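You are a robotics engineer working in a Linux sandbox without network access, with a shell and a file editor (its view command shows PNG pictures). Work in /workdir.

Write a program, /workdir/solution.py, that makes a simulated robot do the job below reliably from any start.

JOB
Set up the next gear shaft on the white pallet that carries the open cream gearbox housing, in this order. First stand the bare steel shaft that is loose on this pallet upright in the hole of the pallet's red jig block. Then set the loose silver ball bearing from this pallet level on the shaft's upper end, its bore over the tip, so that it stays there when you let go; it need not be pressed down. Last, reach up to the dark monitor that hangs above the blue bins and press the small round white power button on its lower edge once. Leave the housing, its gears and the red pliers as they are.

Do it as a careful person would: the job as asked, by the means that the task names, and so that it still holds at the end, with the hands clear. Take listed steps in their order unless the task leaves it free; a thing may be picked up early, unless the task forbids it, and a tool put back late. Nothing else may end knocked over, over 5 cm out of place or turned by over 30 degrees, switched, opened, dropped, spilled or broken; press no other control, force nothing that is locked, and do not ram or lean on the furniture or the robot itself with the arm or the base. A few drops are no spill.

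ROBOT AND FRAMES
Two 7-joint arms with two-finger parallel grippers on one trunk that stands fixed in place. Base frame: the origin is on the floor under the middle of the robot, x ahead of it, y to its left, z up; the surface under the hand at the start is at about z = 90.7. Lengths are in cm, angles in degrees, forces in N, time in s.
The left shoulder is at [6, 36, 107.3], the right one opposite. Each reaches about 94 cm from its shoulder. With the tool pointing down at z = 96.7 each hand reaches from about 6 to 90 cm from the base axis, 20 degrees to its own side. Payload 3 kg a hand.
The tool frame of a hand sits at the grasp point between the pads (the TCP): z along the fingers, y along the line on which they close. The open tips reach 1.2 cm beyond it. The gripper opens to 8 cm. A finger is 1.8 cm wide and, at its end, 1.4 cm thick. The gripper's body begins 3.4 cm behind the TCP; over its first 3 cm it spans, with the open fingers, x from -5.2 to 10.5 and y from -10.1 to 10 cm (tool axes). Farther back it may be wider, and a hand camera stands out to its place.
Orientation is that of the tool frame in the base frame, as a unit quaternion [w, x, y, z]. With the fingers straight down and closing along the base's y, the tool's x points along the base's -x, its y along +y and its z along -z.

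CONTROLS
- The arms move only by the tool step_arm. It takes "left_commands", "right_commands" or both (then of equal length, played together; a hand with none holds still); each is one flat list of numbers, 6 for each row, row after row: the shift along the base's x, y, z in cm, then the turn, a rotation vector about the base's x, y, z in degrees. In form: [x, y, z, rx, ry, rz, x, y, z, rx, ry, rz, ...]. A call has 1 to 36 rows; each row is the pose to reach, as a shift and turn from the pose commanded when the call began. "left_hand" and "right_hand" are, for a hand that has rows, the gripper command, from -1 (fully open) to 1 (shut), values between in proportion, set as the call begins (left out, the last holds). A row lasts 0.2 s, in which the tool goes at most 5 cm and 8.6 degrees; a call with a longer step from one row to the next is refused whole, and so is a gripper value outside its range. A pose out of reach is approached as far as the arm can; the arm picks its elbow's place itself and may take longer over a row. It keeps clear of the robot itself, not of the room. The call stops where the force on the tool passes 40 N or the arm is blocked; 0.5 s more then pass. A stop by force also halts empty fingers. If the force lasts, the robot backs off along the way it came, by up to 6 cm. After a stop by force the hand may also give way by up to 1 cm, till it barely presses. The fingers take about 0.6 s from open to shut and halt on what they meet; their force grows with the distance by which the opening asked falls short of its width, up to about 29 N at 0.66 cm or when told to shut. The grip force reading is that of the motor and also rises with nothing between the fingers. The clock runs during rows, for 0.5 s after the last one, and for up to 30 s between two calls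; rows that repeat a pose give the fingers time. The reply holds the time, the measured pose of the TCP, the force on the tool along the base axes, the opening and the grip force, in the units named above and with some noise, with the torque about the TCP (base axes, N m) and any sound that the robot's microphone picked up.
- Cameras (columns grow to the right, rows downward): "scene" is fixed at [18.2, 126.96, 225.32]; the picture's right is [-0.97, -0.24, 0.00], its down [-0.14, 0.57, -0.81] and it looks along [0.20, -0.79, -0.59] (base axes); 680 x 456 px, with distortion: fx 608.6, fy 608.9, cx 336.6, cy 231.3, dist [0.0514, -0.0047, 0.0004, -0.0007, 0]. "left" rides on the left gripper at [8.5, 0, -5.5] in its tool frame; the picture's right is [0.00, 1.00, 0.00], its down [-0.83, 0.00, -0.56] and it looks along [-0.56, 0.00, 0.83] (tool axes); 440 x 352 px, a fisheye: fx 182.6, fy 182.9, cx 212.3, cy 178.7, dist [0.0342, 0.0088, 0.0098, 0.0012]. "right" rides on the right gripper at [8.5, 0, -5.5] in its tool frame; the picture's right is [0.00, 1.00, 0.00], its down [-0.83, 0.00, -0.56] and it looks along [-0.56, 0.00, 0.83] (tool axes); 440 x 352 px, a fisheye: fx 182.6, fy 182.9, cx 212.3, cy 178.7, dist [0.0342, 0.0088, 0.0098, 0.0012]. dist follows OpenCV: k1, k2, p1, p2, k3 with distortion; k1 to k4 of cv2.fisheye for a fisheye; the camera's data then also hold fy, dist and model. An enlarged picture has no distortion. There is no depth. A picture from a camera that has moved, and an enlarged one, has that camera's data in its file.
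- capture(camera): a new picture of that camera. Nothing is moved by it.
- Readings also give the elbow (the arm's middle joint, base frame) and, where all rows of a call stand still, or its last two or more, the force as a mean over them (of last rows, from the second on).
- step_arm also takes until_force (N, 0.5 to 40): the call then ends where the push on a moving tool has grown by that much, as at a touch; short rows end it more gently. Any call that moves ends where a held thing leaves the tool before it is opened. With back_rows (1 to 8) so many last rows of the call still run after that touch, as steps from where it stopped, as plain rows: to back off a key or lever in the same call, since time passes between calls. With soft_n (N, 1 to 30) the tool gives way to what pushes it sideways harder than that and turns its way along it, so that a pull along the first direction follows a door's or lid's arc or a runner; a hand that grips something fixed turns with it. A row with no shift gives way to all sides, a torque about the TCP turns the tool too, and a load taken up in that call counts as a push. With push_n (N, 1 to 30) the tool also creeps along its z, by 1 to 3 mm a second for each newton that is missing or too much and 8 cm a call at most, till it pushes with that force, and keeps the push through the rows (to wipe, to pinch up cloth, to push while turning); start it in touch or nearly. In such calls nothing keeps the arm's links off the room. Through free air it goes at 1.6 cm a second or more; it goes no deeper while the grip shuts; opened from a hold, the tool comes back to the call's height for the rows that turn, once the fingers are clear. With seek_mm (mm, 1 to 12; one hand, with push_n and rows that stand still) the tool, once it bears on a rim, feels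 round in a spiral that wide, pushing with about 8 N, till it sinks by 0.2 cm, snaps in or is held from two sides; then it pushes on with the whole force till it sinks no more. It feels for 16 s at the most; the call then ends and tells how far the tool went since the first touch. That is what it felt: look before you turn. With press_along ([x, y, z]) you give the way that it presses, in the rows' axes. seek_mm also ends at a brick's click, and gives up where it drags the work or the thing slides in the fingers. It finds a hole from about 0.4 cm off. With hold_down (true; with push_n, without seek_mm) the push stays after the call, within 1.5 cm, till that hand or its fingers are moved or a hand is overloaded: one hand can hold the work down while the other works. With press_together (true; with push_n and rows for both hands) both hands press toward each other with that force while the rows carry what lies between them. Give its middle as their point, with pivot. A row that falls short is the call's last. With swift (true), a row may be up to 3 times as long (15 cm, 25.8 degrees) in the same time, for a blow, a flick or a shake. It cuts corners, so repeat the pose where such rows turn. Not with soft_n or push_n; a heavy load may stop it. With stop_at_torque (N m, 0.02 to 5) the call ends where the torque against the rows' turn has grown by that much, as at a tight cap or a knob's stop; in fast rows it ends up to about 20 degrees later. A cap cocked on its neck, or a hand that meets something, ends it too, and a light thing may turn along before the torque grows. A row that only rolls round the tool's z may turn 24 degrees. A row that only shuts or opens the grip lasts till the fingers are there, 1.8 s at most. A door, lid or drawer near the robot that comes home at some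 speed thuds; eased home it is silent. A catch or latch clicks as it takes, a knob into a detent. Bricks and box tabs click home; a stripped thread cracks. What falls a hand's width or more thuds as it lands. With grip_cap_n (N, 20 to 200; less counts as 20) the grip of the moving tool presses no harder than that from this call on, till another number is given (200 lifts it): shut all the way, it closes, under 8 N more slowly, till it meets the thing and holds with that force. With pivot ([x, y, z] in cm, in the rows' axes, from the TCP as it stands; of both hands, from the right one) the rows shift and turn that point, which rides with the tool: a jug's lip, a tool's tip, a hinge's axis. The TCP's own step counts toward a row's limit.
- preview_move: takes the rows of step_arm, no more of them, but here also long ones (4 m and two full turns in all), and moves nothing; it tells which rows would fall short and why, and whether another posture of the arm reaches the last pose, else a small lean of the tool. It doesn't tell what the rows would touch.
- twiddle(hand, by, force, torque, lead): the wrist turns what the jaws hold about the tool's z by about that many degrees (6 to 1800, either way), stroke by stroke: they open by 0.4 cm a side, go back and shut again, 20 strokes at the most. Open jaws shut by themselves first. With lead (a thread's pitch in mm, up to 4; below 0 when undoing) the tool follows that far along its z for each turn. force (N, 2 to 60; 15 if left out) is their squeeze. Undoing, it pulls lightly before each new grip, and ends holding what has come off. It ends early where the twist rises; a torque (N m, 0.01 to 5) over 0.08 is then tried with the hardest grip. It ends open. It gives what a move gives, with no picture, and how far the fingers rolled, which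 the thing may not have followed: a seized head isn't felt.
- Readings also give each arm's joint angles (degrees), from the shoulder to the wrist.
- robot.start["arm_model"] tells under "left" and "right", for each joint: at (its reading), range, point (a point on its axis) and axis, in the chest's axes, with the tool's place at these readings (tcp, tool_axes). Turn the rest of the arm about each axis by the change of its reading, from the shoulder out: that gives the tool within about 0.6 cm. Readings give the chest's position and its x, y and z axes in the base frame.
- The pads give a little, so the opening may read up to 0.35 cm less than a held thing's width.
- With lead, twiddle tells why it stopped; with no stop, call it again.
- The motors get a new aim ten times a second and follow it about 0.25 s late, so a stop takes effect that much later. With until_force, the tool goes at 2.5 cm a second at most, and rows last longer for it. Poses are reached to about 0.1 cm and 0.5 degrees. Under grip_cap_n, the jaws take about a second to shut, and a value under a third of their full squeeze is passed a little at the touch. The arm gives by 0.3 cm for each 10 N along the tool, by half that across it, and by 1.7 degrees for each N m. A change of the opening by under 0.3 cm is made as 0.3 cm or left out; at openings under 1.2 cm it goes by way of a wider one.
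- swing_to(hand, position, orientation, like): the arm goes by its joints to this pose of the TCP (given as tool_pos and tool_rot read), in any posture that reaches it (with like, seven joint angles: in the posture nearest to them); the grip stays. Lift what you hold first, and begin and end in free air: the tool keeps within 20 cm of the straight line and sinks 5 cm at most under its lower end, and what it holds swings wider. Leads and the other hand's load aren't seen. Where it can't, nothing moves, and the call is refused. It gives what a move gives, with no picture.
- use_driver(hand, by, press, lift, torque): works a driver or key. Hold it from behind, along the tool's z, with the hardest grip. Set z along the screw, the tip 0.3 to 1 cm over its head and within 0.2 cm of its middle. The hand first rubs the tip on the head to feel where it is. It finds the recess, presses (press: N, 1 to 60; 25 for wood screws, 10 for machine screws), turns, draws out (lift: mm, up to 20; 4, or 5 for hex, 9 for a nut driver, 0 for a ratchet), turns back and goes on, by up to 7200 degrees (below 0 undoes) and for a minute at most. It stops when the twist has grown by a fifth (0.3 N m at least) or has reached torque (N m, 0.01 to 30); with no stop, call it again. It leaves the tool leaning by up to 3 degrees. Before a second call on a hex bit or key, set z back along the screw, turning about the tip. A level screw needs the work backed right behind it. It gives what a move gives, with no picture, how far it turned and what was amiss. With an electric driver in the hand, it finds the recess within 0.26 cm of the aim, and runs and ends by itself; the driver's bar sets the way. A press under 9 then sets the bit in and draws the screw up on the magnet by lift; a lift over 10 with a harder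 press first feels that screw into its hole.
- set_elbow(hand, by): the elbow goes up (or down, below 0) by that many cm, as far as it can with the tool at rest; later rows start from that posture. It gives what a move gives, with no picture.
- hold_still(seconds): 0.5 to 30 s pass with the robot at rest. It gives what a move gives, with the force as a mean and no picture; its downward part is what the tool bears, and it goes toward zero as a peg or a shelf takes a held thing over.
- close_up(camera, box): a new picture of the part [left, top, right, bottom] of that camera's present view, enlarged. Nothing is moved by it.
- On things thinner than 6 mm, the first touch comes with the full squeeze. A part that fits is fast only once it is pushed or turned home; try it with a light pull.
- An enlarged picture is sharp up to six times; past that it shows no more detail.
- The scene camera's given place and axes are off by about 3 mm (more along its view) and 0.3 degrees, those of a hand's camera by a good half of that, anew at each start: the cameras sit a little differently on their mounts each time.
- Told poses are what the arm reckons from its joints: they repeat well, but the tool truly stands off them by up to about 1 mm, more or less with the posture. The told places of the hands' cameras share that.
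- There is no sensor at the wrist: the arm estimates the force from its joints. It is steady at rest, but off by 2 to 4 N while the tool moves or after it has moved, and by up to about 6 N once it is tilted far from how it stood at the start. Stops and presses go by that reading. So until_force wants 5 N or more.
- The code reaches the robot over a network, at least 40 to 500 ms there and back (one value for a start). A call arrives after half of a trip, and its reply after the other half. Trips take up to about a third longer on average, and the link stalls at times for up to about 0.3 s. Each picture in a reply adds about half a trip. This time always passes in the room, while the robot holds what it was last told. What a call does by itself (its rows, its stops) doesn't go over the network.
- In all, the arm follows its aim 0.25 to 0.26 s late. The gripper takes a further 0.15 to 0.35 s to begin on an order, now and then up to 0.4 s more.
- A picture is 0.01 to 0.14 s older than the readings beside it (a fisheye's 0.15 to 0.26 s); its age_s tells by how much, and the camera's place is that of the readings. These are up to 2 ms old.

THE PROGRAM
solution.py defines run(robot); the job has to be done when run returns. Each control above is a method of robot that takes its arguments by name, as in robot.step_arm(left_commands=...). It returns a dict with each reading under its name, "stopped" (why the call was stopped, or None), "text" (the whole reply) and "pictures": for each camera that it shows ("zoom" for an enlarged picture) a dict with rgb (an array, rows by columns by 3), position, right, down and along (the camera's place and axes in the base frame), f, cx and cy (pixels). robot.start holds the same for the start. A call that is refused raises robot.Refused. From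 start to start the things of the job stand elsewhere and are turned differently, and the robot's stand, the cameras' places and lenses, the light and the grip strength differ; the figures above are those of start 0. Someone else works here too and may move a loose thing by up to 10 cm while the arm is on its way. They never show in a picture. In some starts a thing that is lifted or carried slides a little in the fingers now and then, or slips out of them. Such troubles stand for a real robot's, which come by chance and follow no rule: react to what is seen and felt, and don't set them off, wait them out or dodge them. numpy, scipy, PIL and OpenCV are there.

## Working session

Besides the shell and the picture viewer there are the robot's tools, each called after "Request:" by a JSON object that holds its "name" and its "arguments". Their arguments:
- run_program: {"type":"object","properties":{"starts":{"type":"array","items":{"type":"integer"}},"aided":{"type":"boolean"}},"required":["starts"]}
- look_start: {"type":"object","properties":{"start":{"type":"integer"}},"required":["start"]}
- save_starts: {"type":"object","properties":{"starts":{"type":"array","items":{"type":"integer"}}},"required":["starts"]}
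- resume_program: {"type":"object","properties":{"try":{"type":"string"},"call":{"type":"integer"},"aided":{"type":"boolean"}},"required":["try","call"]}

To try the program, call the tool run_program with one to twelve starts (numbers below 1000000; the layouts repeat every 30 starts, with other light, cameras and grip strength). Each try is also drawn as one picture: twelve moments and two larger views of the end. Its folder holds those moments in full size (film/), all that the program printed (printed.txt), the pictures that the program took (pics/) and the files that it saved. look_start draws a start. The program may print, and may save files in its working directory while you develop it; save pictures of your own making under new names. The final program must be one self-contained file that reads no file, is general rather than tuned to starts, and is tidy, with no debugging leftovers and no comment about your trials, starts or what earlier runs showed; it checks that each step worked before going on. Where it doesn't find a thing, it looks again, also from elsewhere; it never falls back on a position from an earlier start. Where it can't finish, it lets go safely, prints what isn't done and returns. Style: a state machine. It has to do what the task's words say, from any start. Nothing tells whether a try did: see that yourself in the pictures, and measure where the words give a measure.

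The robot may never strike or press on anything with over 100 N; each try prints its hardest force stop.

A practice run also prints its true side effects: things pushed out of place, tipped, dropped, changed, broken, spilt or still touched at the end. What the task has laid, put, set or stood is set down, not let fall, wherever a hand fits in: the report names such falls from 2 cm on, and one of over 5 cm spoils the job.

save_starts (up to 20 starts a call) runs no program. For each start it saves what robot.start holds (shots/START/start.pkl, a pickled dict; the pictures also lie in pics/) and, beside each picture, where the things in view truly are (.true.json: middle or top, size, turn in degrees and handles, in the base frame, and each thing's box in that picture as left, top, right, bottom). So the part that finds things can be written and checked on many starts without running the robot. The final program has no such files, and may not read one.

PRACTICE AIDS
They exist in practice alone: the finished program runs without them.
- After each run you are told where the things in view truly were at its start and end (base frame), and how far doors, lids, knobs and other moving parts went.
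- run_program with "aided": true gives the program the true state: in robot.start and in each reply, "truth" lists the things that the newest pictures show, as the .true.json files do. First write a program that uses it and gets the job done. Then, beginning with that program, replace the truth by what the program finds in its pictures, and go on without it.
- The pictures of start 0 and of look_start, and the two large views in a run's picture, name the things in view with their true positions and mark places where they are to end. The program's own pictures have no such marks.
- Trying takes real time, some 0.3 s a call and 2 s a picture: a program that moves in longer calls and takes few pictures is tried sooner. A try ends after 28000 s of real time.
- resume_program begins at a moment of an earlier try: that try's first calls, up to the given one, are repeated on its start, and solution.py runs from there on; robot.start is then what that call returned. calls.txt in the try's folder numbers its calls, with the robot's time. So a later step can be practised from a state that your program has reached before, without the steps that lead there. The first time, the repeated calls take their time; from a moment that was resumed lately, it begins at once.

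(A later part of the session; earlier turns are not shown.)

Request:
{"name": "run_program", "arguments": {"starts": [4,8,10], "aided": true}}

```text
start 4: the program ran to its end; ended at 197 s after 102 calls; force stops 0; side effects: none; picture: runs/010_start4/film.png
truly, at the start (base frame, cm): steel shaft middle [62.7, -14.4, 97.4], turned 149.0 degrees; near jig's hole top [57.2, -1.1, 92.8], turned 180.0 degrees; ball bearing middle [63.7, 10.0, 92.7], turned -164.0 degrees; mouth of the shaft's upper journal top [62.7, -14.4, 101.9], turned 149.0 degrees; oil bottle cap middle [83.2, -27.2, 130.2], turned -180.0 degrees; oil bottle middle [83.2, -27.2, 126.3], turned -180.0 degrees; thumb screw middle [61.5, 59.3, 100.8], turned 180.0 degrees; green acknowledge button middle [88.5, 26.4, 111.1], slid to -0.0 (shut 0.0, open 0.3); parts bin middle [94.4, -41.0, 129.4], turned -180.0 degrees; parts bin middle [91.9, -16.5, 129.4], turned 180.0 degrees; cross screwdriver middle [72.0, 43.0, 93.5], turned -172.0 degrees; track roller middle [63.6, -34.6, 88.0], turned to 0.0 degrees (shut 0.0, open 360.0); track roller middle [63.6, -39.2, 88.0], turned to 0.0 degrees (shut 0.0, open 360.0); track roller middle [63.6, -30.1, 88.0], turned to 0.0 degrees (shut 0.0, open 360.0); gearbox cover middle [61.5, 69.1, 102.9], turned 180.0 degrees; track roller middle [63.6, -43.7, 88.0], turned to 0.0 degrees (shut 0.0, open 360.0)
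truly, at the end (base frame, cm): steel shaft middle [57.2, -1.1, 98.2], turned 149.0 degrees; near jig's hole top [57.2, -1.0, 92.8], turned -180.0 degrees; ball bearing middle [57.2, -1.1, 103.4], turned -164.0 degrees; mouth of the shaft's upper journal top [57.2, -1.1, 102.7], turned 149.0 degrees; monitor power button middle [77.0, -2.7, 146.6], slid to -0.0 (shut 0.0, open 0.2); thumb screw middle [61.5, 59.3, 100.8], turned 180.0 degrees; track roller middle [31.0, -39.2, 88.0], turned to 0.0 degrees (shut 0.0, open 360.0); track roller middle [31.0, -34.6, 88.0], turned to 0.0 degrees (shut 0.0, open 360.0); track roller middle [31.0, -43.7, 88.0], turned to 0.0 degrees (shut 0.0, open 360.0); input shaft middle [39.9, -9.2, 99.8], turned to 0.0 degrees (shut 0.0, open 360.0); small gear assembly middle [39.5, -9.2, 99.8], turned 180.0 degrees; track roller middle [31.0, -30.1, 88.0], turned to 0.0 degrees (shut 0.0, open 360.0); track roller middle [31.0, -48.3, 88.0], turned to 0.0 degrees (shut 0.0, open 360.0); track roller middle [31.0, -25.5, 88.0], turned to 0.0 degrees (shut 0.0, open 360.0); track roller middle [31.0, 24.5, 88.0], turned to 0.0 degrees (shut 0.0, open 360.0); gearbox cover middle [41.4, -71.8, 102.9], turned -180.0 degrees
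truly, parts that move: green acknowledge button slides from 0 (shut) to 3 (open) mm: -0 at the start, -0 to -0 on the way, -0 at the end; track roller turns from 0 (shut) to 360 (open) degrees: 0 at the start, 0 to 0 on the way, 0 at the end; track roller turns from 0 (shut) to 360 (open) degrees: 0 at the start, 0 to 0 on the way, 0 at the end; track roller turns from 0 (shut) to 360 (open) degrees: 0 at the start, 0 to 0 on the way, 0 at the end; track roller turns from 0 (shut) to 360 (open) degrees: 0 at the start, 0 to 0 on the way, 0 at the end; track roller turns from 0 (shut) to 360 (open) degrees: 0 at the start, 0 to 0 on the way, 0 at the end; track roller turns from 0 (shut) to 360 (open) degrees: 0 at the start, 0 to 0 on the way, 0 at the end; input shaft turns from 0 (shut) to 360 (open) degrees: -0 at the start, -0 to -0 on the way, 0 at the end
Setback in PLACE_PART: the shaft stopped short of its seat

start 8: the program ran to its end; ended at 312 s after 180 calls; force stops 0; side effects: none; picture: runs/010_start8/film.png
truly, at the start (base frame, cm): steel shaft middle [64.8, -3.9, 97.4], turned 86.0 degrees; near jig's hole top [56.8, -1.4, 92.8], turned -175.0 degrees; ball bearing middle [60.5, 8.8, 92.7], turned -46.0 degrees; mouth of the shaft's upper journal top [64.8, -3.9, 101.9], turned 86.0 degrees; oil bottle middle [83.2, -22.2, 126.3], turned -180.0 degrees; parts bin middle [94.4, -36.0, 129.4], turned -180.0 degrees; thumb screw middle [61.5, 64.3, 100.8], turned 180.0 degrees; cross screwdriver middle [72.0, 48.0, 93.5], turned -172.0 degrees; parts bin middle [91.9, -11.5, 129.4], turned 180.0 degrees; track roller middle [63.6, -34.2, 88.0], turned to 0.0 degrees (shut 0.0, open 360.0); track roller middle [63.6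, -38.7, 88.0], turned to 0.0 degrees (shut 0.0, open 360.0); track roller middle [63.6, -29.6, 88.0], turned to 0.0 degrees (shut 0.0, open 360.0); track roller middle [63.6, 29.5, 88.0], turned to 0.0 degrees (shut 0.0, open 360.0); track roller middle [63.6, -43.3, 88.0], turned to 0.0 degrees (shut 0.0, open 360.0); pliers handle middle [46.9, 17.0, 92.6], turned to 30.0 degrees (shut 0.0, open 38.0); parts bin middle [94.4, -39.0, 108.9], turned -180.0 degrees
truly, at the end (base frame, cm): steel shaft middle [64.8, -3.9, 97.4], turned 86.0 degrees; near jig's hole top [56.8, -1.4, 92.8], turned -175.0 degrees; ball bearing middle [60.5, 8.8, 92.7], turned -46.0 degrees; mouth of the shaft's upper journal top [64.8, -3.9, 101.9], turned 86.0 degrees; gearbox cover middle [41.4, -66.8, 102.9], turned -180.0 degrees; pliers handle middle [46.9, 17.0, 92.6], turned to 30.0 degrees (shut 0.0, open 38.0); track roller middle [31.0, -38.7, 88.0], turned to 0.0 degrees (shut 0.0, open 360.0); track roller middle [31.0, -34.2, 88.0], turned to 0.0 degrees (shut 0.0, open 360.0); track roller middle [31.0, -43.3, 88.0], turned to 0.0 degrees (shut 0.0, open 360.0); track roller middle [31.0, 29.5, 88.0], turned to 0.0 degrees (shut 0.0, open 360.0); track roller middle [31.0, -29.6, 88.0], turned to 0.0 degrees (shut 0.0, open 360.0); track roller middle [31.0, -47.8, 88.0], turned to 0.0 degrees (shut 0.0, open 360.0); thumb screw middle [61.5, 64.3, 100.8], turned 180.0 degrees; circlip pliers middle [45.7, 12.8, 92.6], turned -34.0 degrees; track roller middle [31.0, -25.1, 88.0], turned to 0.0 degrees (shut 0.0, open 360.0); track roller middle [31.0, 25.0, 88.0], turned to 0.0 degrees (shut 0.0, open 360.0)
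truly, parts that move: track roller turns from 0 (shut) to 360 (open) degrees: 0 at the start, 0 to 0 on the way, 0 at the end; track roller turns from 0 (shut) to 360 (open) degrees: 0 at the start, 0 to 0 on the way, 0 at the end; track roller turns from 0 (shut) to 360 (open) degrees: 0 at the start, 0 to 0 on the way, 0 at the end; track roller turns from 0 (shut) to 360 (open) degrees: 0 at the start, 0 to 0 on the way, 0 at the end; track roller turns from 0 (shut) to 360 (open) degrees: 0 at the start, 0 to 0 on the way, 0 at the end; pliers handle turns from 0 (shut) to 38 (open) degrees: 30 at the start, 30 to 30 on the way, 30 at the end; track roller turns from 0 (shut) to 360 (open) degrees: 0 at the start, 0 to 0 on the way, 0 at the end; track roller turns from 0 (shut) to 360 (open) degrees: 0 at the start, 0 to 0 on the way, 0 at the end
Setback in FIND_PART: the shaft is not in sight
Setback in FIND_PART: the shaft is not in sight
Setback in FIND_PART: the shaft is not in sight
Setback in FIND_PART: the shaft is not in sight
Setback in FIND_PART: the shaft is not in sight
Setback in FIND_PART: the shaft is not in sight
Setback in FIND_PART: the shaft is not in sight
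Setback in FIND_PART: the shaft is not in sight
Not done: stand the shaft in the jig
Not done: set the bearing on the shaft
Not done: press the monitor's power button

start 10: the program ran to its end; ended at 73 s after 34 calls; force stops 0; side effects: none; picture: runs/010_start10/film.png
truly, at the start (base frame, cm): steel shaft middle [45.1, -15.4, 97.4], turned 119.0 degrees; near jig's hole top [56.7, -16.4, 92.8], turned -2.0 degrees; ball bearing middle [56.1, 4.6, 92.7], turned 121.0 degrees; mouth of the shaft's upper journal top [45.1, -15.4, 101.9], turned 119.0 degrees; monitor power button middle [72.0, -7.7, 146.6], slid to -0.0 (shut 0.0, open 0.2); oil bottle middle [78.2, -32.2, 126.3], turned -180.0 degrees; nut middle [84.7, -25.0, 124.7], turned 165.0 degrees; nut middle [84.8, -22.5, 124.7], turned 142.0 degrees; nut middle [84.8, -20.3, 124.7], turned 119.0 degrees; circlip middle [87.9, -44.2, 124.4], turned 170.0 degrees; nut middle [87.2, -25.1, 124.7], turned 73.0 degrees; nut middle [84.5, -18.2, 124.7], turned 96.0 degrees; nut middle [87.0, -22.7, 124.7], turned 50.0 degrees; circlip middle [87.8, -48.2, 124.4], turned 100.0 degrees; parts bin middle [86.9, -21.5, 129.4], turned 180.0 degrees; nut middle [87.1, -20.3, 124.7], turned 27.0 degrees
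truly, at the end (base frame, cm): steel shaft middle [45.1, -15.4, 97.4], turned 119.0 degrees; near jig's hole top [56.7, -16.4, 92.8], turned -2.0 degrees; ball bearing middle [56.1, 4.6, 92.7], turned 121.0 degrees; mouth of the shaft's upper journal top [45.1, -15.4, 101.9], turned 119.0 degrees; monitor power button middle [72.0, -7.7, 146.6], slid to -0.0 (shut 0.0, open 0.2); thumb screw middle [56.5, 54.3, 100.8], turned 180.0 degrees; input shaft middle [34.9, -14.3, 99.8], turned to -0.0 degrees (shut 0.0, open 360.0); small gear assembly middle [34.5, -14.3, 99.8], turned -180.0 degrees; gearbox cover middle [56.5, 64.1, 102.9], turned 180.0 degrees; oil bottle middle [78.2, -32.2, 126.3], turned -180.0 degrees; oil bottle cap middle [78.2, -32.2, 130.2], turned -180.0 degrees; track roller middle [58.6, -39.6, 88.0], turned to 0.0 degrees (shut 0.0, open 360.0); track roller middle [58.6, -35.1, 88.0], turned to 0.0 degrees (shut 0.0, open 360.0); track roller middle [58.6, -44.2, 88.0], turned to 0.0 degrees (shut 0.0, open 360.0); cross screwdriver middle [67.0, 38.0, 93.5], turned -172.0 degrees; finished output shaft middle [56.4, 65.5, 99.8], turned to 0.0 degrees (shut 0.0, open 360.0)
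truly, parts that move: monitor power button slides from 0 (shut) to 2 (open) mm: -0 at the start, -0 to -0 on the way, -0 at the end; input shaft turns from 0 (shut) to 360 (open) degrees: -0 at the start, -0 to -0 on the way, -0 at the end; track roller turns from 0 (shut) to 360 (open) degrees: 0 at the start, 0 to 0 on the way, 0 at the end; track roller turns from 0 (shut) to 360 (open) degrees: 0 at the start, 0 to 0 on the way, 0 at the end; track roller turns from 0 (shut) to 360 (open) degrees: 0 at the start, 0 to 0 on the way, 0 at the end; track roller turns from 0 (shut) to 360 (open) degrees: 0 at the start, 0 to 0 on the way, 0 at the end; press ram slides from 0 (shut) to 61 (open) mm: -0 at the start, -0 to -0 on the way, -0 at the end; track roller turns from 0 (shut) to 360 (open) degrees: 0 at the start, 0 to 0 on the way, 0 at the end
Setback in SURVEY: there is no clear way
Setback in SURVEY: there is no clear way
Setback in SURVEY: there is no clear way
Setback in SURVEY: there is no clear way
Setback in SURVEY: there is no clear way
Setback in SURVEY: there is no clear way
Setback in SURVEY: there is no clear way
Setback in SURVEY: there is no clear way
Not done: stand the shaft in the jig
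Not done: set the bearing on the shaft
Not done: press the monitor's power button
```

```bash
cd /workdir && wc -l src/*.py && ls runs
```

```text
  102 src/a_head.py
  111 src/b_models.py
  224 src/c_vision.py
  128 src/d_hand.py
   46 src/e_clear.py
  465 src/f_job.py
   69 src/z_debug.py
 1145 total
003_start0
004_start0
005_start0
006_start1
006_start10
006_start11
006_start12
006_start2
006_start3
006_start4
006_start5
006_start6
006_start7
006_start8
006_start9
007_start0
008_start10
008_start5
009_start7
010_start10
010_start4
010_start8
```

```bash
cd /workdir && cat src/a_head.py src/b_models.py src/c_vision.py
```

```text
"""Stand the steel shaft in the red jig, set the bearing on its tip, press the monitor's power button.

Things are found by fitting edge models of the parts to enlarged hand-camera pictures.
Lengths are in cm, angles in degrees and forces in N; places are in the robot's base frame.
"""
import itertools
from collections import namedtuple
from enum import Enum

import cv2
import numpy as np
from scipy import ndimage
from scipy.spatial import cKDTree
from scipy.spatial.transform import Rotation

UP = np.array([0.0, 0.0, 1.0])

# The work station. These only tell where to look first; every place that is acted on is measured.
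WORK_AREA = np.array([46.0, -1.0, 92.0])
MONITOR_FROM_PALLET = np.array([30.0, 0.0, 55.0])

# The parts. A profile lists radius and height.
SHAFT_PROFILE = [(0.69, 0.0), (0.69, 2.8), (0.965, 3.08), (0.965, 4.47), (1.375, 4.471), (1.445, 4.54), (1.445, 8.415),
                 (1.375, 8.485), (0.965, 8.486), (0.965, 9.86), (0.69, 10.22), (0.69, 10.72), (0.635, 10.78)]
SHAFT_LENGTH = 10.78
SHAFT_WIDTH = 2.89
SHAFT_SEAT = 9.89  # the height on the shaft at which the bearing comes to rest
BEARING_PROFILE = [(1.0, 1.34), (1.06, 1.4), (1.31, 1.4), (1.36, 1.31), (1.97, 1.3), (2.05, 1.4), (2.26, 1.4), (2.35, 1.31)]
BEARING_WIDTH = 4.7
BEARING_HEIGHT = 1.4
JIG_SIZE = (9.3, 8.2, 3.7)
HOLE_RADIUS = 0.84
HOLE_DEPTH = 2.9
PALLET_SIZE = (38.2, 35.0)
PALLET_CHAMFER = 3.6
HOUSING_HEIGHT = 7.8
BUTTON_RADIUS = 0.58


# ---------------------------------------------------------------- geometry

Pose = namedtuple("Pose", "origin axes")  # the columns of axes are the thing's own x, y and z


def unit(v):
    return v / np.linalg.norm(v, axis=-1, keepdims=True)


def turn(axis, angle):
    return Rotation.from_euler(axis, angle, degrees=True).as_matrix()


def azimuth(v):
    return float(np.degrees(np.arctan2(v[1], v[0])))


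def angle_between(a, b):
    return float(np.degrees(np.arccos(np.clip(unit(a) @ unit(b), -1, 1))))


def flat_distance(a, b):
    return float(np.linalg.norm((a - b)[:2]))


def upright(origin, yaw=0.0):
    return Pose(np.array(origin, float), turn("z", yaw))


def to_world(pose, points):
    return np.asarray(points, float) @ pose.axes.T + pose.origin


def to_local(pose, points):
    return (np.asarray(points, float) - pose.origin) @ pose.axes


def along(pose, height):
    """The point at this height on a thing's own axis."""
    return pose.origin + height * pose.axes[:, 2]


def lean(pose):
    return angle_between(pose.axes[:, 2], UP)


def aligning(start, end):
    """The smallest rotation that takes one direction into another."""
    return Rotation.from_rotvec(unit(np.cross(start, end) + 1e-12) * np.radians(angle_between(start, end))).as_matrix()


def shifted(pose, shift):
    return Pose(pose.origin + shift, pose.axes)


def compose(outer, inner):
    return Pose(to_world(outer, inner.origin), outer.axes @ inner.axes)


def relative(outer, pose):
    return Pose(to_local(outer, pose.origin), outer.axes.T @ pose.axes)


# ---------------------------------------------------------------- edge models
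# A model gives, for an eye placed in the thing's own frame, rows of [point, direction] on its visible edges.

EDGE_SPACING = 0.15


def segment(start, end, spacing=EDGE_SPACING):
    start, end = np.array(start, float), np.array(end, float)
    count = max(1, int(np.linalg.norm(end - start) / spacing))
    points = start + np.outer((np.arange(count) + 0.5) / count, end - start)
    return np.hstack([points, np.tile(unit(end - start), (count, 1))])


def polygon(corners, height, spacing=EDGE_SPACING):
    corners = [(x, y, height) for x, y in corners]
    return np.vstack([segment(a, b, spacing) for a, b in zip(corners, corners[1:] + corners[:1])])


def circle(radius, height, spacing=EDGE_SPACING):
    angles = np.linspace(0, 2 * np.pi, int(2 * np.pi * radius / spacing), endpoint=False)
    cos, sin, zero = np.cos(angles), np.sin(angles), np.zeros_like(angles)
    return np.column_stack([radius * cos, radius * sin, zero + height, -sin, cos, zero])


def flanks(radius, low, high, eye):
    """The two outlines of a cylinder."""
    spread = np.arccos(min(1.0, radius / max(np.hypot(eye[0], eye[1]), 1e-6)))
    angles = np.arctan2(eye[1], eye[0]) + np.array([-spread, spread])
    feet = radius * np.column_stack([np.cos(angles), np.sin(angles)])
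    return np.vstack([segment([*foot, low], [*foot, high]) for foot in feet])


def unhidden(edges, eye, solid):
    """The edges whose line of sight does not pass through the solid, which is a test of radius and height."""
    steps = np.geomspace(0.04, 12.0, 32)[:, None, None]
    probes = edges[:, :3] + steps * unit(eye - edges[:, :3])
    return edges[~solid(np.hypot(probes[..., 0], probes[..., 1]), probes[..., 2]).any(axis=0)]


SHAFT_RIMS = np.vstack([circle(radius, height) for radius, height in SHAFT_PROFILE])
BEARING_RIMS = np.vstack([circle(radius, height, 0.2) for radius, height in BEARING_PROFILE + [(2.35, 0.09)]])


def shaft_edges(eye):
    """The shaft; its origin is the middle of its foot."""
    radii, heights = zip(*SHAFT_PROFILE)
    sides = [flanks(radius, low, high, eye)
             for (radius, low), (next_radius, high) in zip(SHAFT_PROFILE, SHAFT_PROFILE[1:]) if radius == next_radius]
    return unhidden(np.vstack([SHAFT_RIMS, *sides]), eye,
                    lambda radius, height: radius < np.interp(height, heights, radii, left=0, right=0) - 0.005)


def seated_shaft_edges(eye):
    """What shows of the shaft while its foot is in the jig."""
    edges = shaft_edges(eye)
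    return edges[edges[:, 2] > HOLE_DEPTH]


def bearing_edges(eye):
    """The bearing; its origin is the middle of its lower face."""
    radii, heights = zip(*BEARING_PROFILE)
    edges = np.vstack([BEARING_RIMS, flanks(BEARING_WIDTH / 2, 0.09, BEARING_HEIGHT - 0.09, eye)])
    return unhidden(edges, eye, lambda radius, height: (height > 0.1) & (radius < radii[-1] - 0.005)
                    & (height < np.interp(radius, radii, heights, left=0) - 0.01))


JIG_OUTLINE = polygon(np.array([(1, 1), (-1, 1), (-1, -1), (1, -1)]) * JIG_SIZE[:2] / 2, -0.08, 0.3)
JIG_HOLE = circle(HOLE_RADIUS, -0.05, 0.08)


def jig_edges(eye):
    """The jig's top; its origin is the middle of the hole's mouth."""
    return np.vstack([JIG_OUTLINE, JIG_HOLE])


def filled_jig_edges(eye):
    """The jig's top while the shaft hides its hole."""
    return JIG_OUTLINE


HOUSING_EDGES = np.vstack([
    polygon([(4.3, -10.5), (5.3, -8.5), (6.7, -8.5), (6.7, 4.8), (5.3, 4.8), (5.3, 9.3), (4.6, 10.5), (3.4, 11.05),
             (-3.4, 11.05), (-4.6, 10.5), (-5.3, 9.3), (-5.3, 4.8), (-6.7, 4.8), (-6.7, -8.5), (-5.3, -8.5),
             (-4.3, -10.5), (-3.2, -11.05), (3.2, -11.05)], 0, 0.5),
    polygon([(3, -8.4), (3, 8.3), (-3, 8.3), (-3, -8.4)], 0, 0.5),
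    *[segment([side * 6.7, y + offset, 0], [side * 9.1, y + offset, 0], 0.3)
      for side, y in ((1, -5.3), (-1, 1.3)) for offset in (-0.7, 0.7)]])


def housing_edges(eye):
    """The housing's rim and the two shaft ends that stick out of it; its origin is the middle of the rim."""
    return HOUSING_EDGES


def pallet_edges(eye):
    """The pallet's top; its origin is the middle of it."""
    x, y = np.array(PALLET_SIZE) / 2
    half = [(x, PALLET_CHAMFER - y), (x, y - PALLET_CHAMFER), (x - PALLET_CHAMFER, y), (PALLET_CHAMFER - x, y)]
    return polygon(half + [(-a, -b) for a, b in half], 0, 0.6)


BUTTON_RIM = circle(BUTTON_RADIUS, -0.02, 0.05)
BEZEL_LINES = np.vstack([segment([-4, y, z], [4, y, z], 0.25) for y, z in ((0.95, -0.2), (-0.85, -0.35))])
FACING_ROBOT = np.array([[0.0, 0.0, -1.0], [-1.0, 0.0, 0.0], [0.0, 1.0, 0.0]])


def button_edges(eye):
    """The power button on the monitor's lower bezel; its origin is the middle of its face, and its z points out."""
    return np.vstack([BUTTON_RIM, BEZEL_LINES])


# ---------------------------------------------------------------- pictures and model fitting

class View:
    """An enlarged hand-camera picture. The mount is the camera's shift and turn off its told pose."""

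    def __init__(self, picture, mount):
        self.rgb = np.asarray(picture["rgb"], np.float32)
        self.smooth = cv2.GaussianBlur(self.rgb, (0, 0), 0.8)
        self.focal = float(picture["f"])
        self.centre = np.array([picture["cx"], picture["cy"]], float)
        self.told = camera_pose(picture)
        self.remount(mount)

    def remount(self, mount):
        self.camera = compose(self.told, Pose(mount[:3], Rotation.from_rotvec(mount[3:]).as_matrix()))

    def project(self, points):
        local = to_local(self.camera, points)
        return self.centre + self.focal * local[..., :2] / np.maximum(local[..., 2:], 1.0)

    def shows(self, pixels, border=2):
        return ((pixels >= border) & (pixels < np.array(self.rgb.shape[1::-1]) - border)).all(axis=-1)

    def pixels_per_cm(self, point):
        return self.focal / max(to_local(self.camera, point)[2], 1.0)

    def plan(self, centre, reach, step):
        """The level plane round the centre as seen from above; rows run along x, columns along y."""
        places = centre + square_grid(reach, step)
        return sample(self.smooth, self.project(places), cv2.BORDER_CONSTANT), places

    def edges(self, model, pose):
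        """The points of the model's edges, their pixels and the edges' normals there."""
        edges = model(to_local(pose, self.camera.origin))
        points = to_world(pose, edges[:, :3])
        pixels = self.project(points)
        tangents = self.project(points + 0.01 * edges[:, 3:] @ pose.axes.T) - pixels
        return points, pixels, unit(np.column_stack([-tangents[:, 1], tangents[:, 0]]) + 1e-9)

    def grain(self, blur):
        """For each pixel the doubled angle of its edge, as a vector whose length saturates with the contrast."""
        gx, gy = (cv2.Sobel(self.smooth, cv2.CV_32F, *order, scale=1 / 8) for order in ((1, 0), (0, 1)))
        tensor = np.dstack([(gx * gx - gy * gy).mean(2), (2 * gx * gy).mean(2), (gx * gx + gy * gy).mean(2)])
        tensor = cv2.GaussianBlur(tensor, (0, 0), max(0.8, blur))
        return tensor[..., :2] / (tensor[..., 2:] + 3 * np.percentile(tensor[..., 2], 30) + 2.0)

    def edge_strength(self, pixels, normals, offsets):
        """From 0 to 1, how clearly an edge crosses each normal at each of the evenly spaced offsets."""
        tangents = np.column_stack([normals[:, 1], -normals[:, 0]])
        lines = pixels[:, None] + offsets[:, None] * normals[:, None]
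        colours = np.mean([sample(self.smooth, lines + side * tangents[:, None]) for side in (-3, -1.5, 0, 1.5, 3)], 0)
        spacing = offsets[1] - offsets[0]
        slope = np.sqrt((np.gradient(colours, spacing, axis=1) ** 2).mean(2))
        crest = np.maximum(slope - ndimage.gaussian_filter1d(slope, 2.0 / spacing, axis=1), 0)
        peaks = crest / (ndimage.maximum_filter1d(crest, int(3 / spacing) | 1, axis=1) + 1e-6)
        return self.shows(pixels)[:, None] * peaks ** 2 * crest ** 2 / (crest ** 2 + 0.5)


def camera_pose(picture):
    return Pose(np.array(picture["position"], float), np.column_stack([picture[k] for k in ("right", "down", "along")]))


def square_grid(reach, step):
    ticks = np.arange(-round(reach / step), round(reach / step) + 1) * step
    return np.stack(np.meshgrid(ticks, ticks, [0.0], indexing="ij"), axis=-1)[:, :, 0]


def sample(image, pixels, border=cv2.BORDER_REPLICATE):
    return cv2.remap(image, pixels.astype(np.float32), None, cv2.INTER_LINEAR, borderMode=border)


def scan(view, model, plane, reach, orientations, step=0.2):
    """Poses on a square of the plane's x and y at which the model's edges agree with the picture, best first."""
    grain = view.grain(0.35 * step * view.pixels_per_cm(plane.origin))
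    half = min(reach, 12 * step)
    shifts = square_grid(half, step).reshape(-1, 3) @ plane.axes.T
    found = []
    for tile in to_world(plane, square_grid(reach - half, 2 * half).reshape(-1, 3)):
        for axes in orientations:
            points, pixels, normals = view.edges(model, Pose(tile, axes))
            if not view.shows(pixels).any():
                continue
            pick = slice(None, None, 1 + len(points) // 160)
            nx, ny = normals[pick].T
            seen = sample(grain, view.project(shifts[:, None] + points[pick]), cv2.BORDER_CONSTANT)
            score = (seen[..., 0] * (nx * nx - ny * ny) + seen[..., 1] * 2 * nx * ny).mean(1)
            found.append((score.max(), Pose(tile + shifts[score.argmax()], axes)))
    return [pose for _, pose in sorted(found, key=lambda entry: -entry[0])]


Fit = namedtuple("Fit", "pose support mount")
Freedom = namedtuple("Freedom", "shift rise tilt spin")  # how far a fit may take a pose from its guess

ON_PALLET = Freedom(1.0, 0.1, 0.3, 3.0)
STANDING = Freedom(1.0, 0.3, 3.0, 3.0)
FREE = Freedom(1.0, 1.0, 15.0, 15.0)
MOUNT_FREEDOM = np.array([0.25] * 3 + [np.radians(0.25)] * 3)


def fit(views, model, guess, freedom, slack=0.3, mount=None):
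    """Pulls the model's edges onto those of the pictures, from up to about the slack away.

    With a mount given, the camera's mount is fitted too. The support is the share of the model that lies on edges.
    """
    spread = np.array([freedom.shift] * 2 + [freedom.rise] + list(np.radians([freedom.tilt] * 2 + [freedom.spin])))
    stiffness = np.concatenate([spread, MOUNT_FREEDOM if mount is not None else np.full(6, 1e-6)]) ** -2.0
    pose, drift = guess, np.concatenate([np.zeros(6), np.zeros(6) if mount is None else mount])
    for share in (1.0, 0.6, 0.35, 0.2, 0.1, 0.0, 0.0):
        terms = [edge_terms(view, model, pose, share * slack) for view in views]
        change = np.zeros(12)
        for _ in range(5):
            matrix, pull = np.diag(stiffness), -stiffness * drift
            for jacobian, offsets, strength, width in terms:
                near = strength * np.exp(-0.5 * ((offsets - (jacobian @ change)[:, None]) / width) ** 2)
                mass = near.sum(1) * (offsets[1] - offsets[0])
                target = near @ offsets / (near.sum(1) + 1e-9)
                weight = mass / (mass + 0.15) / (2.0 * width) ** 2
                matrix = matrix + jacobian.T @ (jacobian * weight[:, None])
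                pull = pull + jacobian.T @ (weight * target)
            change = np.linalg.solve(matrix, pull)
        drift += change
        pose = Pose(pose.origin + change[:3], Rotation.from_rotvec(change[3:6]).as_matrix() @ pose.axes)
        if mount is not None:
            mount = drift[6:].copy()
            for view in views:
                view.remount(mount)
    return Fit(pose, float(np.mean([support(view, model, pose) for view in views])), mount)


def edge_terms(view, model, pose, slack):
    """How each edge point moves along its normal with the pose and the mount, and the edges that lie near it."""
    points, pixels, normals = view.edges(model, pose)
    width = max(1.2, slack * view.pixels_per_cm(points.mean(0)))
    offsets = np.arange(-2.5 * width - 3, 2.5 * width + 3.01, 0.5 if width < 4 else 1.0)
    local = np.maximum(to_local(view.camera, points), [-np.inf, -np.inf, 1.0])
    gain = np.column_stack([normals, -(normals * local[:, :2]).sum(1) / local[:, 2]]) * view.focal / local[:, 2:]
    world_gain = gain @ view.camera.axes.T
    jacobian = np.hstack([world_gain, np.cross(points - pose.origin, world_gain), -gain, np.cross(gain, local)])
    return jacobian, offsets, view.edge_strength(pixels, normals, offsets), width


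def support(view, model, pose):
    points, pixels, normals = view.edges(model, pose)
    tolerance = max(0.7, 0.04 * view.pixels_per_cm(points.mean(0)))
    offsets = np.arange(-8, 8.01, 0.5)
    return float(view.edge_strength(pixels, normals, offsets)[:, np.abs(offsets) <= tolerance].max(1).mean())


def best_fit(views, model, guesses, freedom, slack=0.3):
    fits = [fit(views, model, guess, freedom, slack) for guess in guesses]
    return max(fits, key=lambda found: found.support, default=Fit(None, 0.0, None))


def colour_patches(view, centre, reach, test, thickness):
    """Middle and yaw of the long side of each patch of a colour on the level plane round the centre, largest first."""
    step = 0.25
    image, places = view.plan(centre, reach, step)
    kernel = np.ones((int(thickness / step),) * 2, np.uint8)
    mask = cv2.morphologyEx(test(*np.moveaxis(image, 2, 0)).astype(np.uint8), cv2.MORPH_CLOSE, np.ones((3, 3), np.uint8))
    labels, count = ndimage.label(cv2.morphologyEx(mask, cv2.MORPH_OPEN, kernel))
    patches = []
    for points in sorted((places[labels == label + 1] for label in range(count)), key=len, reverse=True)[:4]:
        middle, sides, yaw = cv2.minAreaRect(points[:, :2].astype(np.float32))
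        patches.append((np.append(middle, centre[2]), yaw + (90 if sides[1] > sides[0] else 0)))
    return patches


def is_teal(red, green, blue):
    return (green > 1.4 * red + 8) & (blue > 1.2 * red) & (green > 0.7 * blue)


def is_red(red, green, blue):
    return (red > 1.35 * green + 10) & (red > 1.2 * blue + 10)


def yawed(*yaws):
    return [turn("z", yaw) for yaw in yaws]


def spot_housing(view):
    """The open housing, told from other gearboxes by the row of teal gears that shows inside its rim."""
    guesses = [guess for middle, yaw in colour_patches(view, WORK_AREA + (HOUSING_HEIGHT + 2) * UP, 40, is_teal, 1.2)
               for guess in scan(view, housing_edges, upright(middle - 2 * UP), 3.5,
                                 yawed(*[yaw + side + off for side in (90, 270) for off in (-3, 0, 3)]), 0.3)[:3]]
    return best_fit([view], housing_edges, guesses, STANDING)


def spot_pallet(view, housing):
    yaw = (azimuth(housing.axes[:, 0]) + 90) % 180 - 90
    guesses = scan(view, pallet_edges, upright(housing.origin - HOUSING_HEIGHT * UP), 14, yawed(yaw), 0.3)
    return best_fit([view], pallet_edges, guesses[:3], STANDING)


def spot_jig(view, pallet, model):
    guesses = [guess for middle, yaw in colour_patches(view, along(pallet, JIG_SIZE[2]), 24, is_red, 2.5)
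               for guess in scan(view, model, upright(middle), 2.4,
                                 yawed(*[yaw + side + off for side in (0, 90) for off in range(-12, 13, 3)]))[:3]]
    return best_fit([view], model, [guess for guess in guesses if on_pallet(pallet, guess.origin)], ON_PALLET)


def spot_button(view, expected):
    orientations = [axes @ FACING_ROBOT for axes in yawed(-24, -12, 0, 12, 24)]
    guesses = scan(view, button_edges, Pose(expected, FACING_ROBOT), 16, orientations, 0.12)
    return best_fit([view], button_edges, guesses[:8], FREE, 0.2)


def clutter_round(view, pallet, place, radius):
    """Points of the pallet, beyond this radius from the place, where the picture shows something other than bare top."""
    step = 0.1
    image, places = view.plan(np.append(place[:2], pallet.origin[2] + 0.5), radius + 4.0, step)
    contrast = cv2.morphologyEx(image, cv2.MORPH_GRADIENT, np.ones((3, 3), np.uint8)).max(2)
    outside = np.linalg.norm((places - place)[..., :2], axis=-1) > radius
    labels, _ = ndimage.label((contrast > 24) & outside & on_pallet(pallet, places, 0.6) & view.shows(view.project(places), 6))
    large = [label + 1 for label, (rows, columns) in enumerate(ndimage.find_objects(labels))
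             if np.hypot(rows.stop - rows.start, columns.stop - columns.start) * step > 1.6]
    return places[np.isin(labels, large)]


def on_pallet(pallet, points, border=0.0):
    return (np.abs(to_local(pallet, points)[..., :2]) < np.array(PALLET_SIZE) / 2 - border).all(axis=-1)
```

```bash
cd /workdir && cat src/d_hand.py src/e_clear.py
```

```text
# ---------------------------------------------------------------- the arms

TOOL_DOWN = np.diag([-1.0, 1.0, -1.0])
FINGER_TIP = 1.2  # how far the fingers reach beyond the TCP
FULL_OPENING = 8.0
FULL_STRETCH = 70.0  # from the shoulder to the wrist
WRIST_RANGE = 145.0  # the yaw that the wrist gives to either side of its middle
TOUCH = 7.0


class Setback(Exception):
    """A step did not work out; the text says how."""


def tool_pose(position, yaw=0.0, pitch=0.0):
    """Fingers down with the camera looking along the yaw; the pitch raises the fingers in that direction."""
    return Pose(np.array(position, float), turn("z", yaw) @ turn("y", -pitch) @ TOOL_DOWN)


class Hand:
    """One arm with its gripper and its camera."""

    def __init__(self, robot, side):
        self.robot, self.side = robot, side
        self.outward = 1.0 if side == "left" else -1.0
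        self.shoulder = np.array(robot.start["chest position"]) + [6.0, 36.0 * self.outward, 0.0]
        self.rest = tool_pose(self.shoulder + [38.0, 2.0 * self.outward, 14.0])
        self.note(robot.start)
        self.lens = robot.start["pictures"][side]
        self.camera = relative(self.pose, camera_pose(self.lens))
        self.mount = np.zeros(6)
        self.calibrated = False

    def note(self, reply):
        w, x, y, z = reply[self.side + "_tool_rot"]
        self.pose = Pose(np.array(reply[self.side + "_tool_pos"], float), Rotation.from_quat([x, y, z, w]).as_matrix())
        self.opening = reply[self.side + "_opening"]
        self.stopped = reply["stopped"]
        self.said = reply["text"]

    def stretch(self, pose):
        """How far the wrist has to be from the shoulder for this pose."""
        x, y, z = to_local(pose, self.shoulder)
        return float(np.hypot(np.hypot(x, y) - 8.8, z + 21.0))

    def middle_yaw(self, point):
        """The yaw at which the wrist is in the middle of its range when the tool is at this point."""
        return azimuth(point - self.shoulder) - 45.0 * self.outward

    def yaw_and_tilt(self, pose):
        _, _, z, w = Rotation.from_matrix(pose.axes @ TOOL_DOWN.T).as_quat()
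        middle = self.middle_yaw(pose.origin)
        yaw = middle + (2 * np.degrees(np.arctan2(z, w)) - middle + 180) % 360 - 180
        return yaw, Rotation.from_matrix(turn("z", -yaw) @ pose.axes @ TOOL_DOWN.T).as_rotvec()

    def twist(self, pose):
        """How far this pose turns the wrist from its middle."""
        return abs(self.yaw_and_tilt(pose)[0] - self.middle_yaw(pose.origin))

    def reaches(self, pose):
        return self.stretch(pose) <= FULL_STRETCH and self.twist(pose) <= WRIST_RANGE

    def route(self, start, goal, stride):
        """Poses from start to goal, a row apart, that turn the wrist the way its range allows."""
        (yaw, tilt), (last_yaw, last_tilt) = self.yaw_and_tilt(start), self.yaw_and_tilt(goal)
        swing = abs(last_yaw - yaw) + np.degrees(np.linalg.norm(last_tilt - tilt))
        count = int(np.ceil(max(np.linalg.norm(goal.origin - start.origin) / stride, swing / 7.0, 1e-3)))
        return [Pose(start.origin + share * (goal.origin - start.origin),
                     turn("z", yaw + share * (last_yaw - yaw))
                     @ Rotation.from_rotvec(tilt + share * (last_tilt - tilt)).as_matrix() @ TOOL_DOWN)
                for share in np.arange(1, count + 1) / count]

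    def step(self, poses, **options):
        turns = Rotation.from_matrix([pose.axes @ self.pose.axes.T for pose in poses]).as_rotvec(degrees=True)
        rows = np.hstack([[pose.origin - self.pose.origin for pose in poses], turns])
        self.note(self.robot.step_arm(**{self.side + "_commands": rows.ravel().tolist()}, **options))

    def miss(self, pose):
        """How far the tool is from a pose; three degrees count as a centimetre."""
        angle = np.degrees(Rotation.from_matrix(pose.axes @ self.pose.axes.T).magnitude())
        return max(np.linalg.norm(pose.origin - self.pose.origin), angle / 3)

    def follow(self, poses, **options):
        """Goes through the poses and comes to rest at the last."""
        poses = poses + poses[-1:] * 2
        for first in range(0, len(poses), 24):
            leg = poses[first:first + 24]
            self.step(leg, **options)
            if self.stopped or self.miss(leg[-1]) > 0.5:
                raise Setback(f"the {self.side} hand fell short: {self.stopped or 'out of reach'}")

    def move(self, goal, stride=4.0, **options):
        self.follow(self.route(self.pose, goal, stride), **options)

    def settle(self, goal):
        """A short move that is repeated until the tool stands exactly at the goal."""
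        for _ in range(3):
            self.move(goal, 0.6, until_force=TOUCH)
            if np.linalg.norm(goal.origin - self.pose.origin) < 0.05:
                break

    def feel_towards(self, goal):
        """Moves slowly until the tool or its load touches something, at most to the goal."""
        self.step(self.route(self.pose, goal, 0.25)[:34] + [goal] * 2, until_force=TOUCH)

    def set_opening(self, opening):
        self.step([self.pose] * 7, **{self.side + "_hand": 1.0 - 2.0 * opening / FULL_OPENING})

    def viewpoint(self, target, yaw, distance, slant, pitch=0.0):
        """A pose in reach from which the camera sees the target at this distance and slant from the vertical."""
        axes = tool_pose(target, yaw, pitch).axes
        pose = Pose(target + distance * (turn("z", yaw) @ turn("y", -slant) @ UP) - axes @ self.camera.origin, axes)
        while self.stretch(pose) > FULL_STRETCH - 1.0:
            pose = shifted(pose, 0.5 * unit((self.shoulder - pose.origin) * [1, 1, 0]))
        return pose

    def look(self, target, radius):
        """An enlarged picture of the ball of this radius round the target."""
        x, y, z = sight = to_local(compose(self.pose, self.camera), target)
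        off_axis = min(np.arctan2(np.hypot(x, y), z), 1.3)
        distorted = off_axis * (1 + np.dot(self.lens["dist"], off_axis ** np.array([2, 4, 6, 8])))
        middle = np.array([self.lens["cx"], self.lens["cy"]]) + self.lens["f"] * distorted * unit(sight[:2] + 1e-9)
        half = int(np.clip(self.lens["f"] * np.arctan2(radius, np.linalg.norm(sight)), 30, 115))
        left, top = np.clip(middle - half, 0, np.array(self.lens["rgb"].shape[1::-1]) - 2 * half).astype(int).tolist()
        reply = self.robot.close_up(camera=self.side, box=[left, top, left + 2 * half, top + 2 * half])
        return View(reply["pictures"]["zoom"], self.mount)


# ---------------------------------------------------------------- keeping clear
# A block is the lowest and the highest corner of a box in a thing's own frame.

HAND_BLOCKS = [([-2, -10.1, -5], [2, 10.1, -3.4]), ([-3.1, -10.1, -11], [3.1, 10.1, -5]),  # body
               ([-5.2, -2, -8], [-2.9, 2, -4.3]), ([7.3, -1.6, -7.7], [10.7, 1.6, -4.6]),  # fittings and camera
               ([3, -0.6, -10], [7.3, 0.6, -6.5])]
WRIST_BLOCKS = [([-4.5, -4.5, -17], [4.5, 4.5, -11]), ([-7, -7, -28], [7, 7, -17])]
HOUSING_BLOCKS = [([-5.5, -11.1, -7.8], [5.5, 11.1, 0]), ([-6.7, -8.5, -4], [6.7, 4.8, 0]),  # case
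                  ([-5.1, -7.7, 0], [5.1, 3.7, 2.4]), ([-1.5, -3.4, 0], [1.5, 6, 4.7]),  # bearings and gears
                  ([6.7, -6.1, -0.8], [9.1, -4.5, 0.8]), ([-9.1, 0.5, -0.8], [-6.7, 2.1, 0.8])]  # shaft ends
STATION_BLOCKS = [([19.3, -90, -9], [40, 90, 1.4]), ([-25, -90, -9], [-19.3, 90, 1.4]),  # rails, in the pallet's frame
                  ([35, -90, -9], [60, 90, 90]), ([22, -30, 52], [40, 27, 90])]  # shelves and monitor
JIG_BLOCKS = [([-JIG_SIZE[0] / 2, -JIG_SIZE[1] / 2, -JIG_SIZE[2]], [JIG_SIZE[0] / 2, JIG_SIZE[1] / 2, 0])]
SHAFT_BLOCKS = [([-0.7, -0.7, 0], [0.7, 0.7, SHAFT_LENGTH]), ([-1.4, -1.4, 4.4], [1.4, 1.4, 8.5])]
BEARING_BLOCKS = [([-2.3, -2.3, 0], [2.3, 2.3, BEARING_HEIGHT])]


def skin(blocks, spacing):
    """Points all over the faces of the blocks."""
    points = []
    for low, high in blocks:
        ticks = [np.linspace(a, b, 1 + int(np.ceil((b - a) / spacing))) for a, b in zip(low, high)]
        grid = np.stack(np.meshgrid(*ticks), axis=-1).reshape(-1, 3)
        points.append(grid[(np.isclose(grid, low) | np.isclose(grid, high)).any(axis=1)])
    return np.vstack(points)


HAND_SKIN = np.vstack([skin(HAND_BLOCKS, 1.3), skin(WRIST_BLOCKS, 3.0)])


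def finger_skin(opening):
    finger = skin([([-0.9, 0, -1], [0.9, 1.4, FINGER_TIP]), ([-1.05, 0.6, -3.4], [1.05, 2.6, -1.6])], 0.6) + [0, opening / 2, 0]
    return np.vstack([finger, finger * [1, -1, 1]])


def clearance(points, obstacles):
    """The smallest gap between the points and the obstacles, which are poses with their blocks; below 0 inside."""
    gap = np.inf
    for pose, blocks in obstacles:
        local = to_local(pose, points)
        for low, high in blocks:
            beyond = np.maximum(low - local, local - high)
            gap = min(gap, (np.linalg.norm(np.maximum(beyond, 0), axis=1) + np.minimum(beyond.max(axis=1), 0)).min())
    return gap
```

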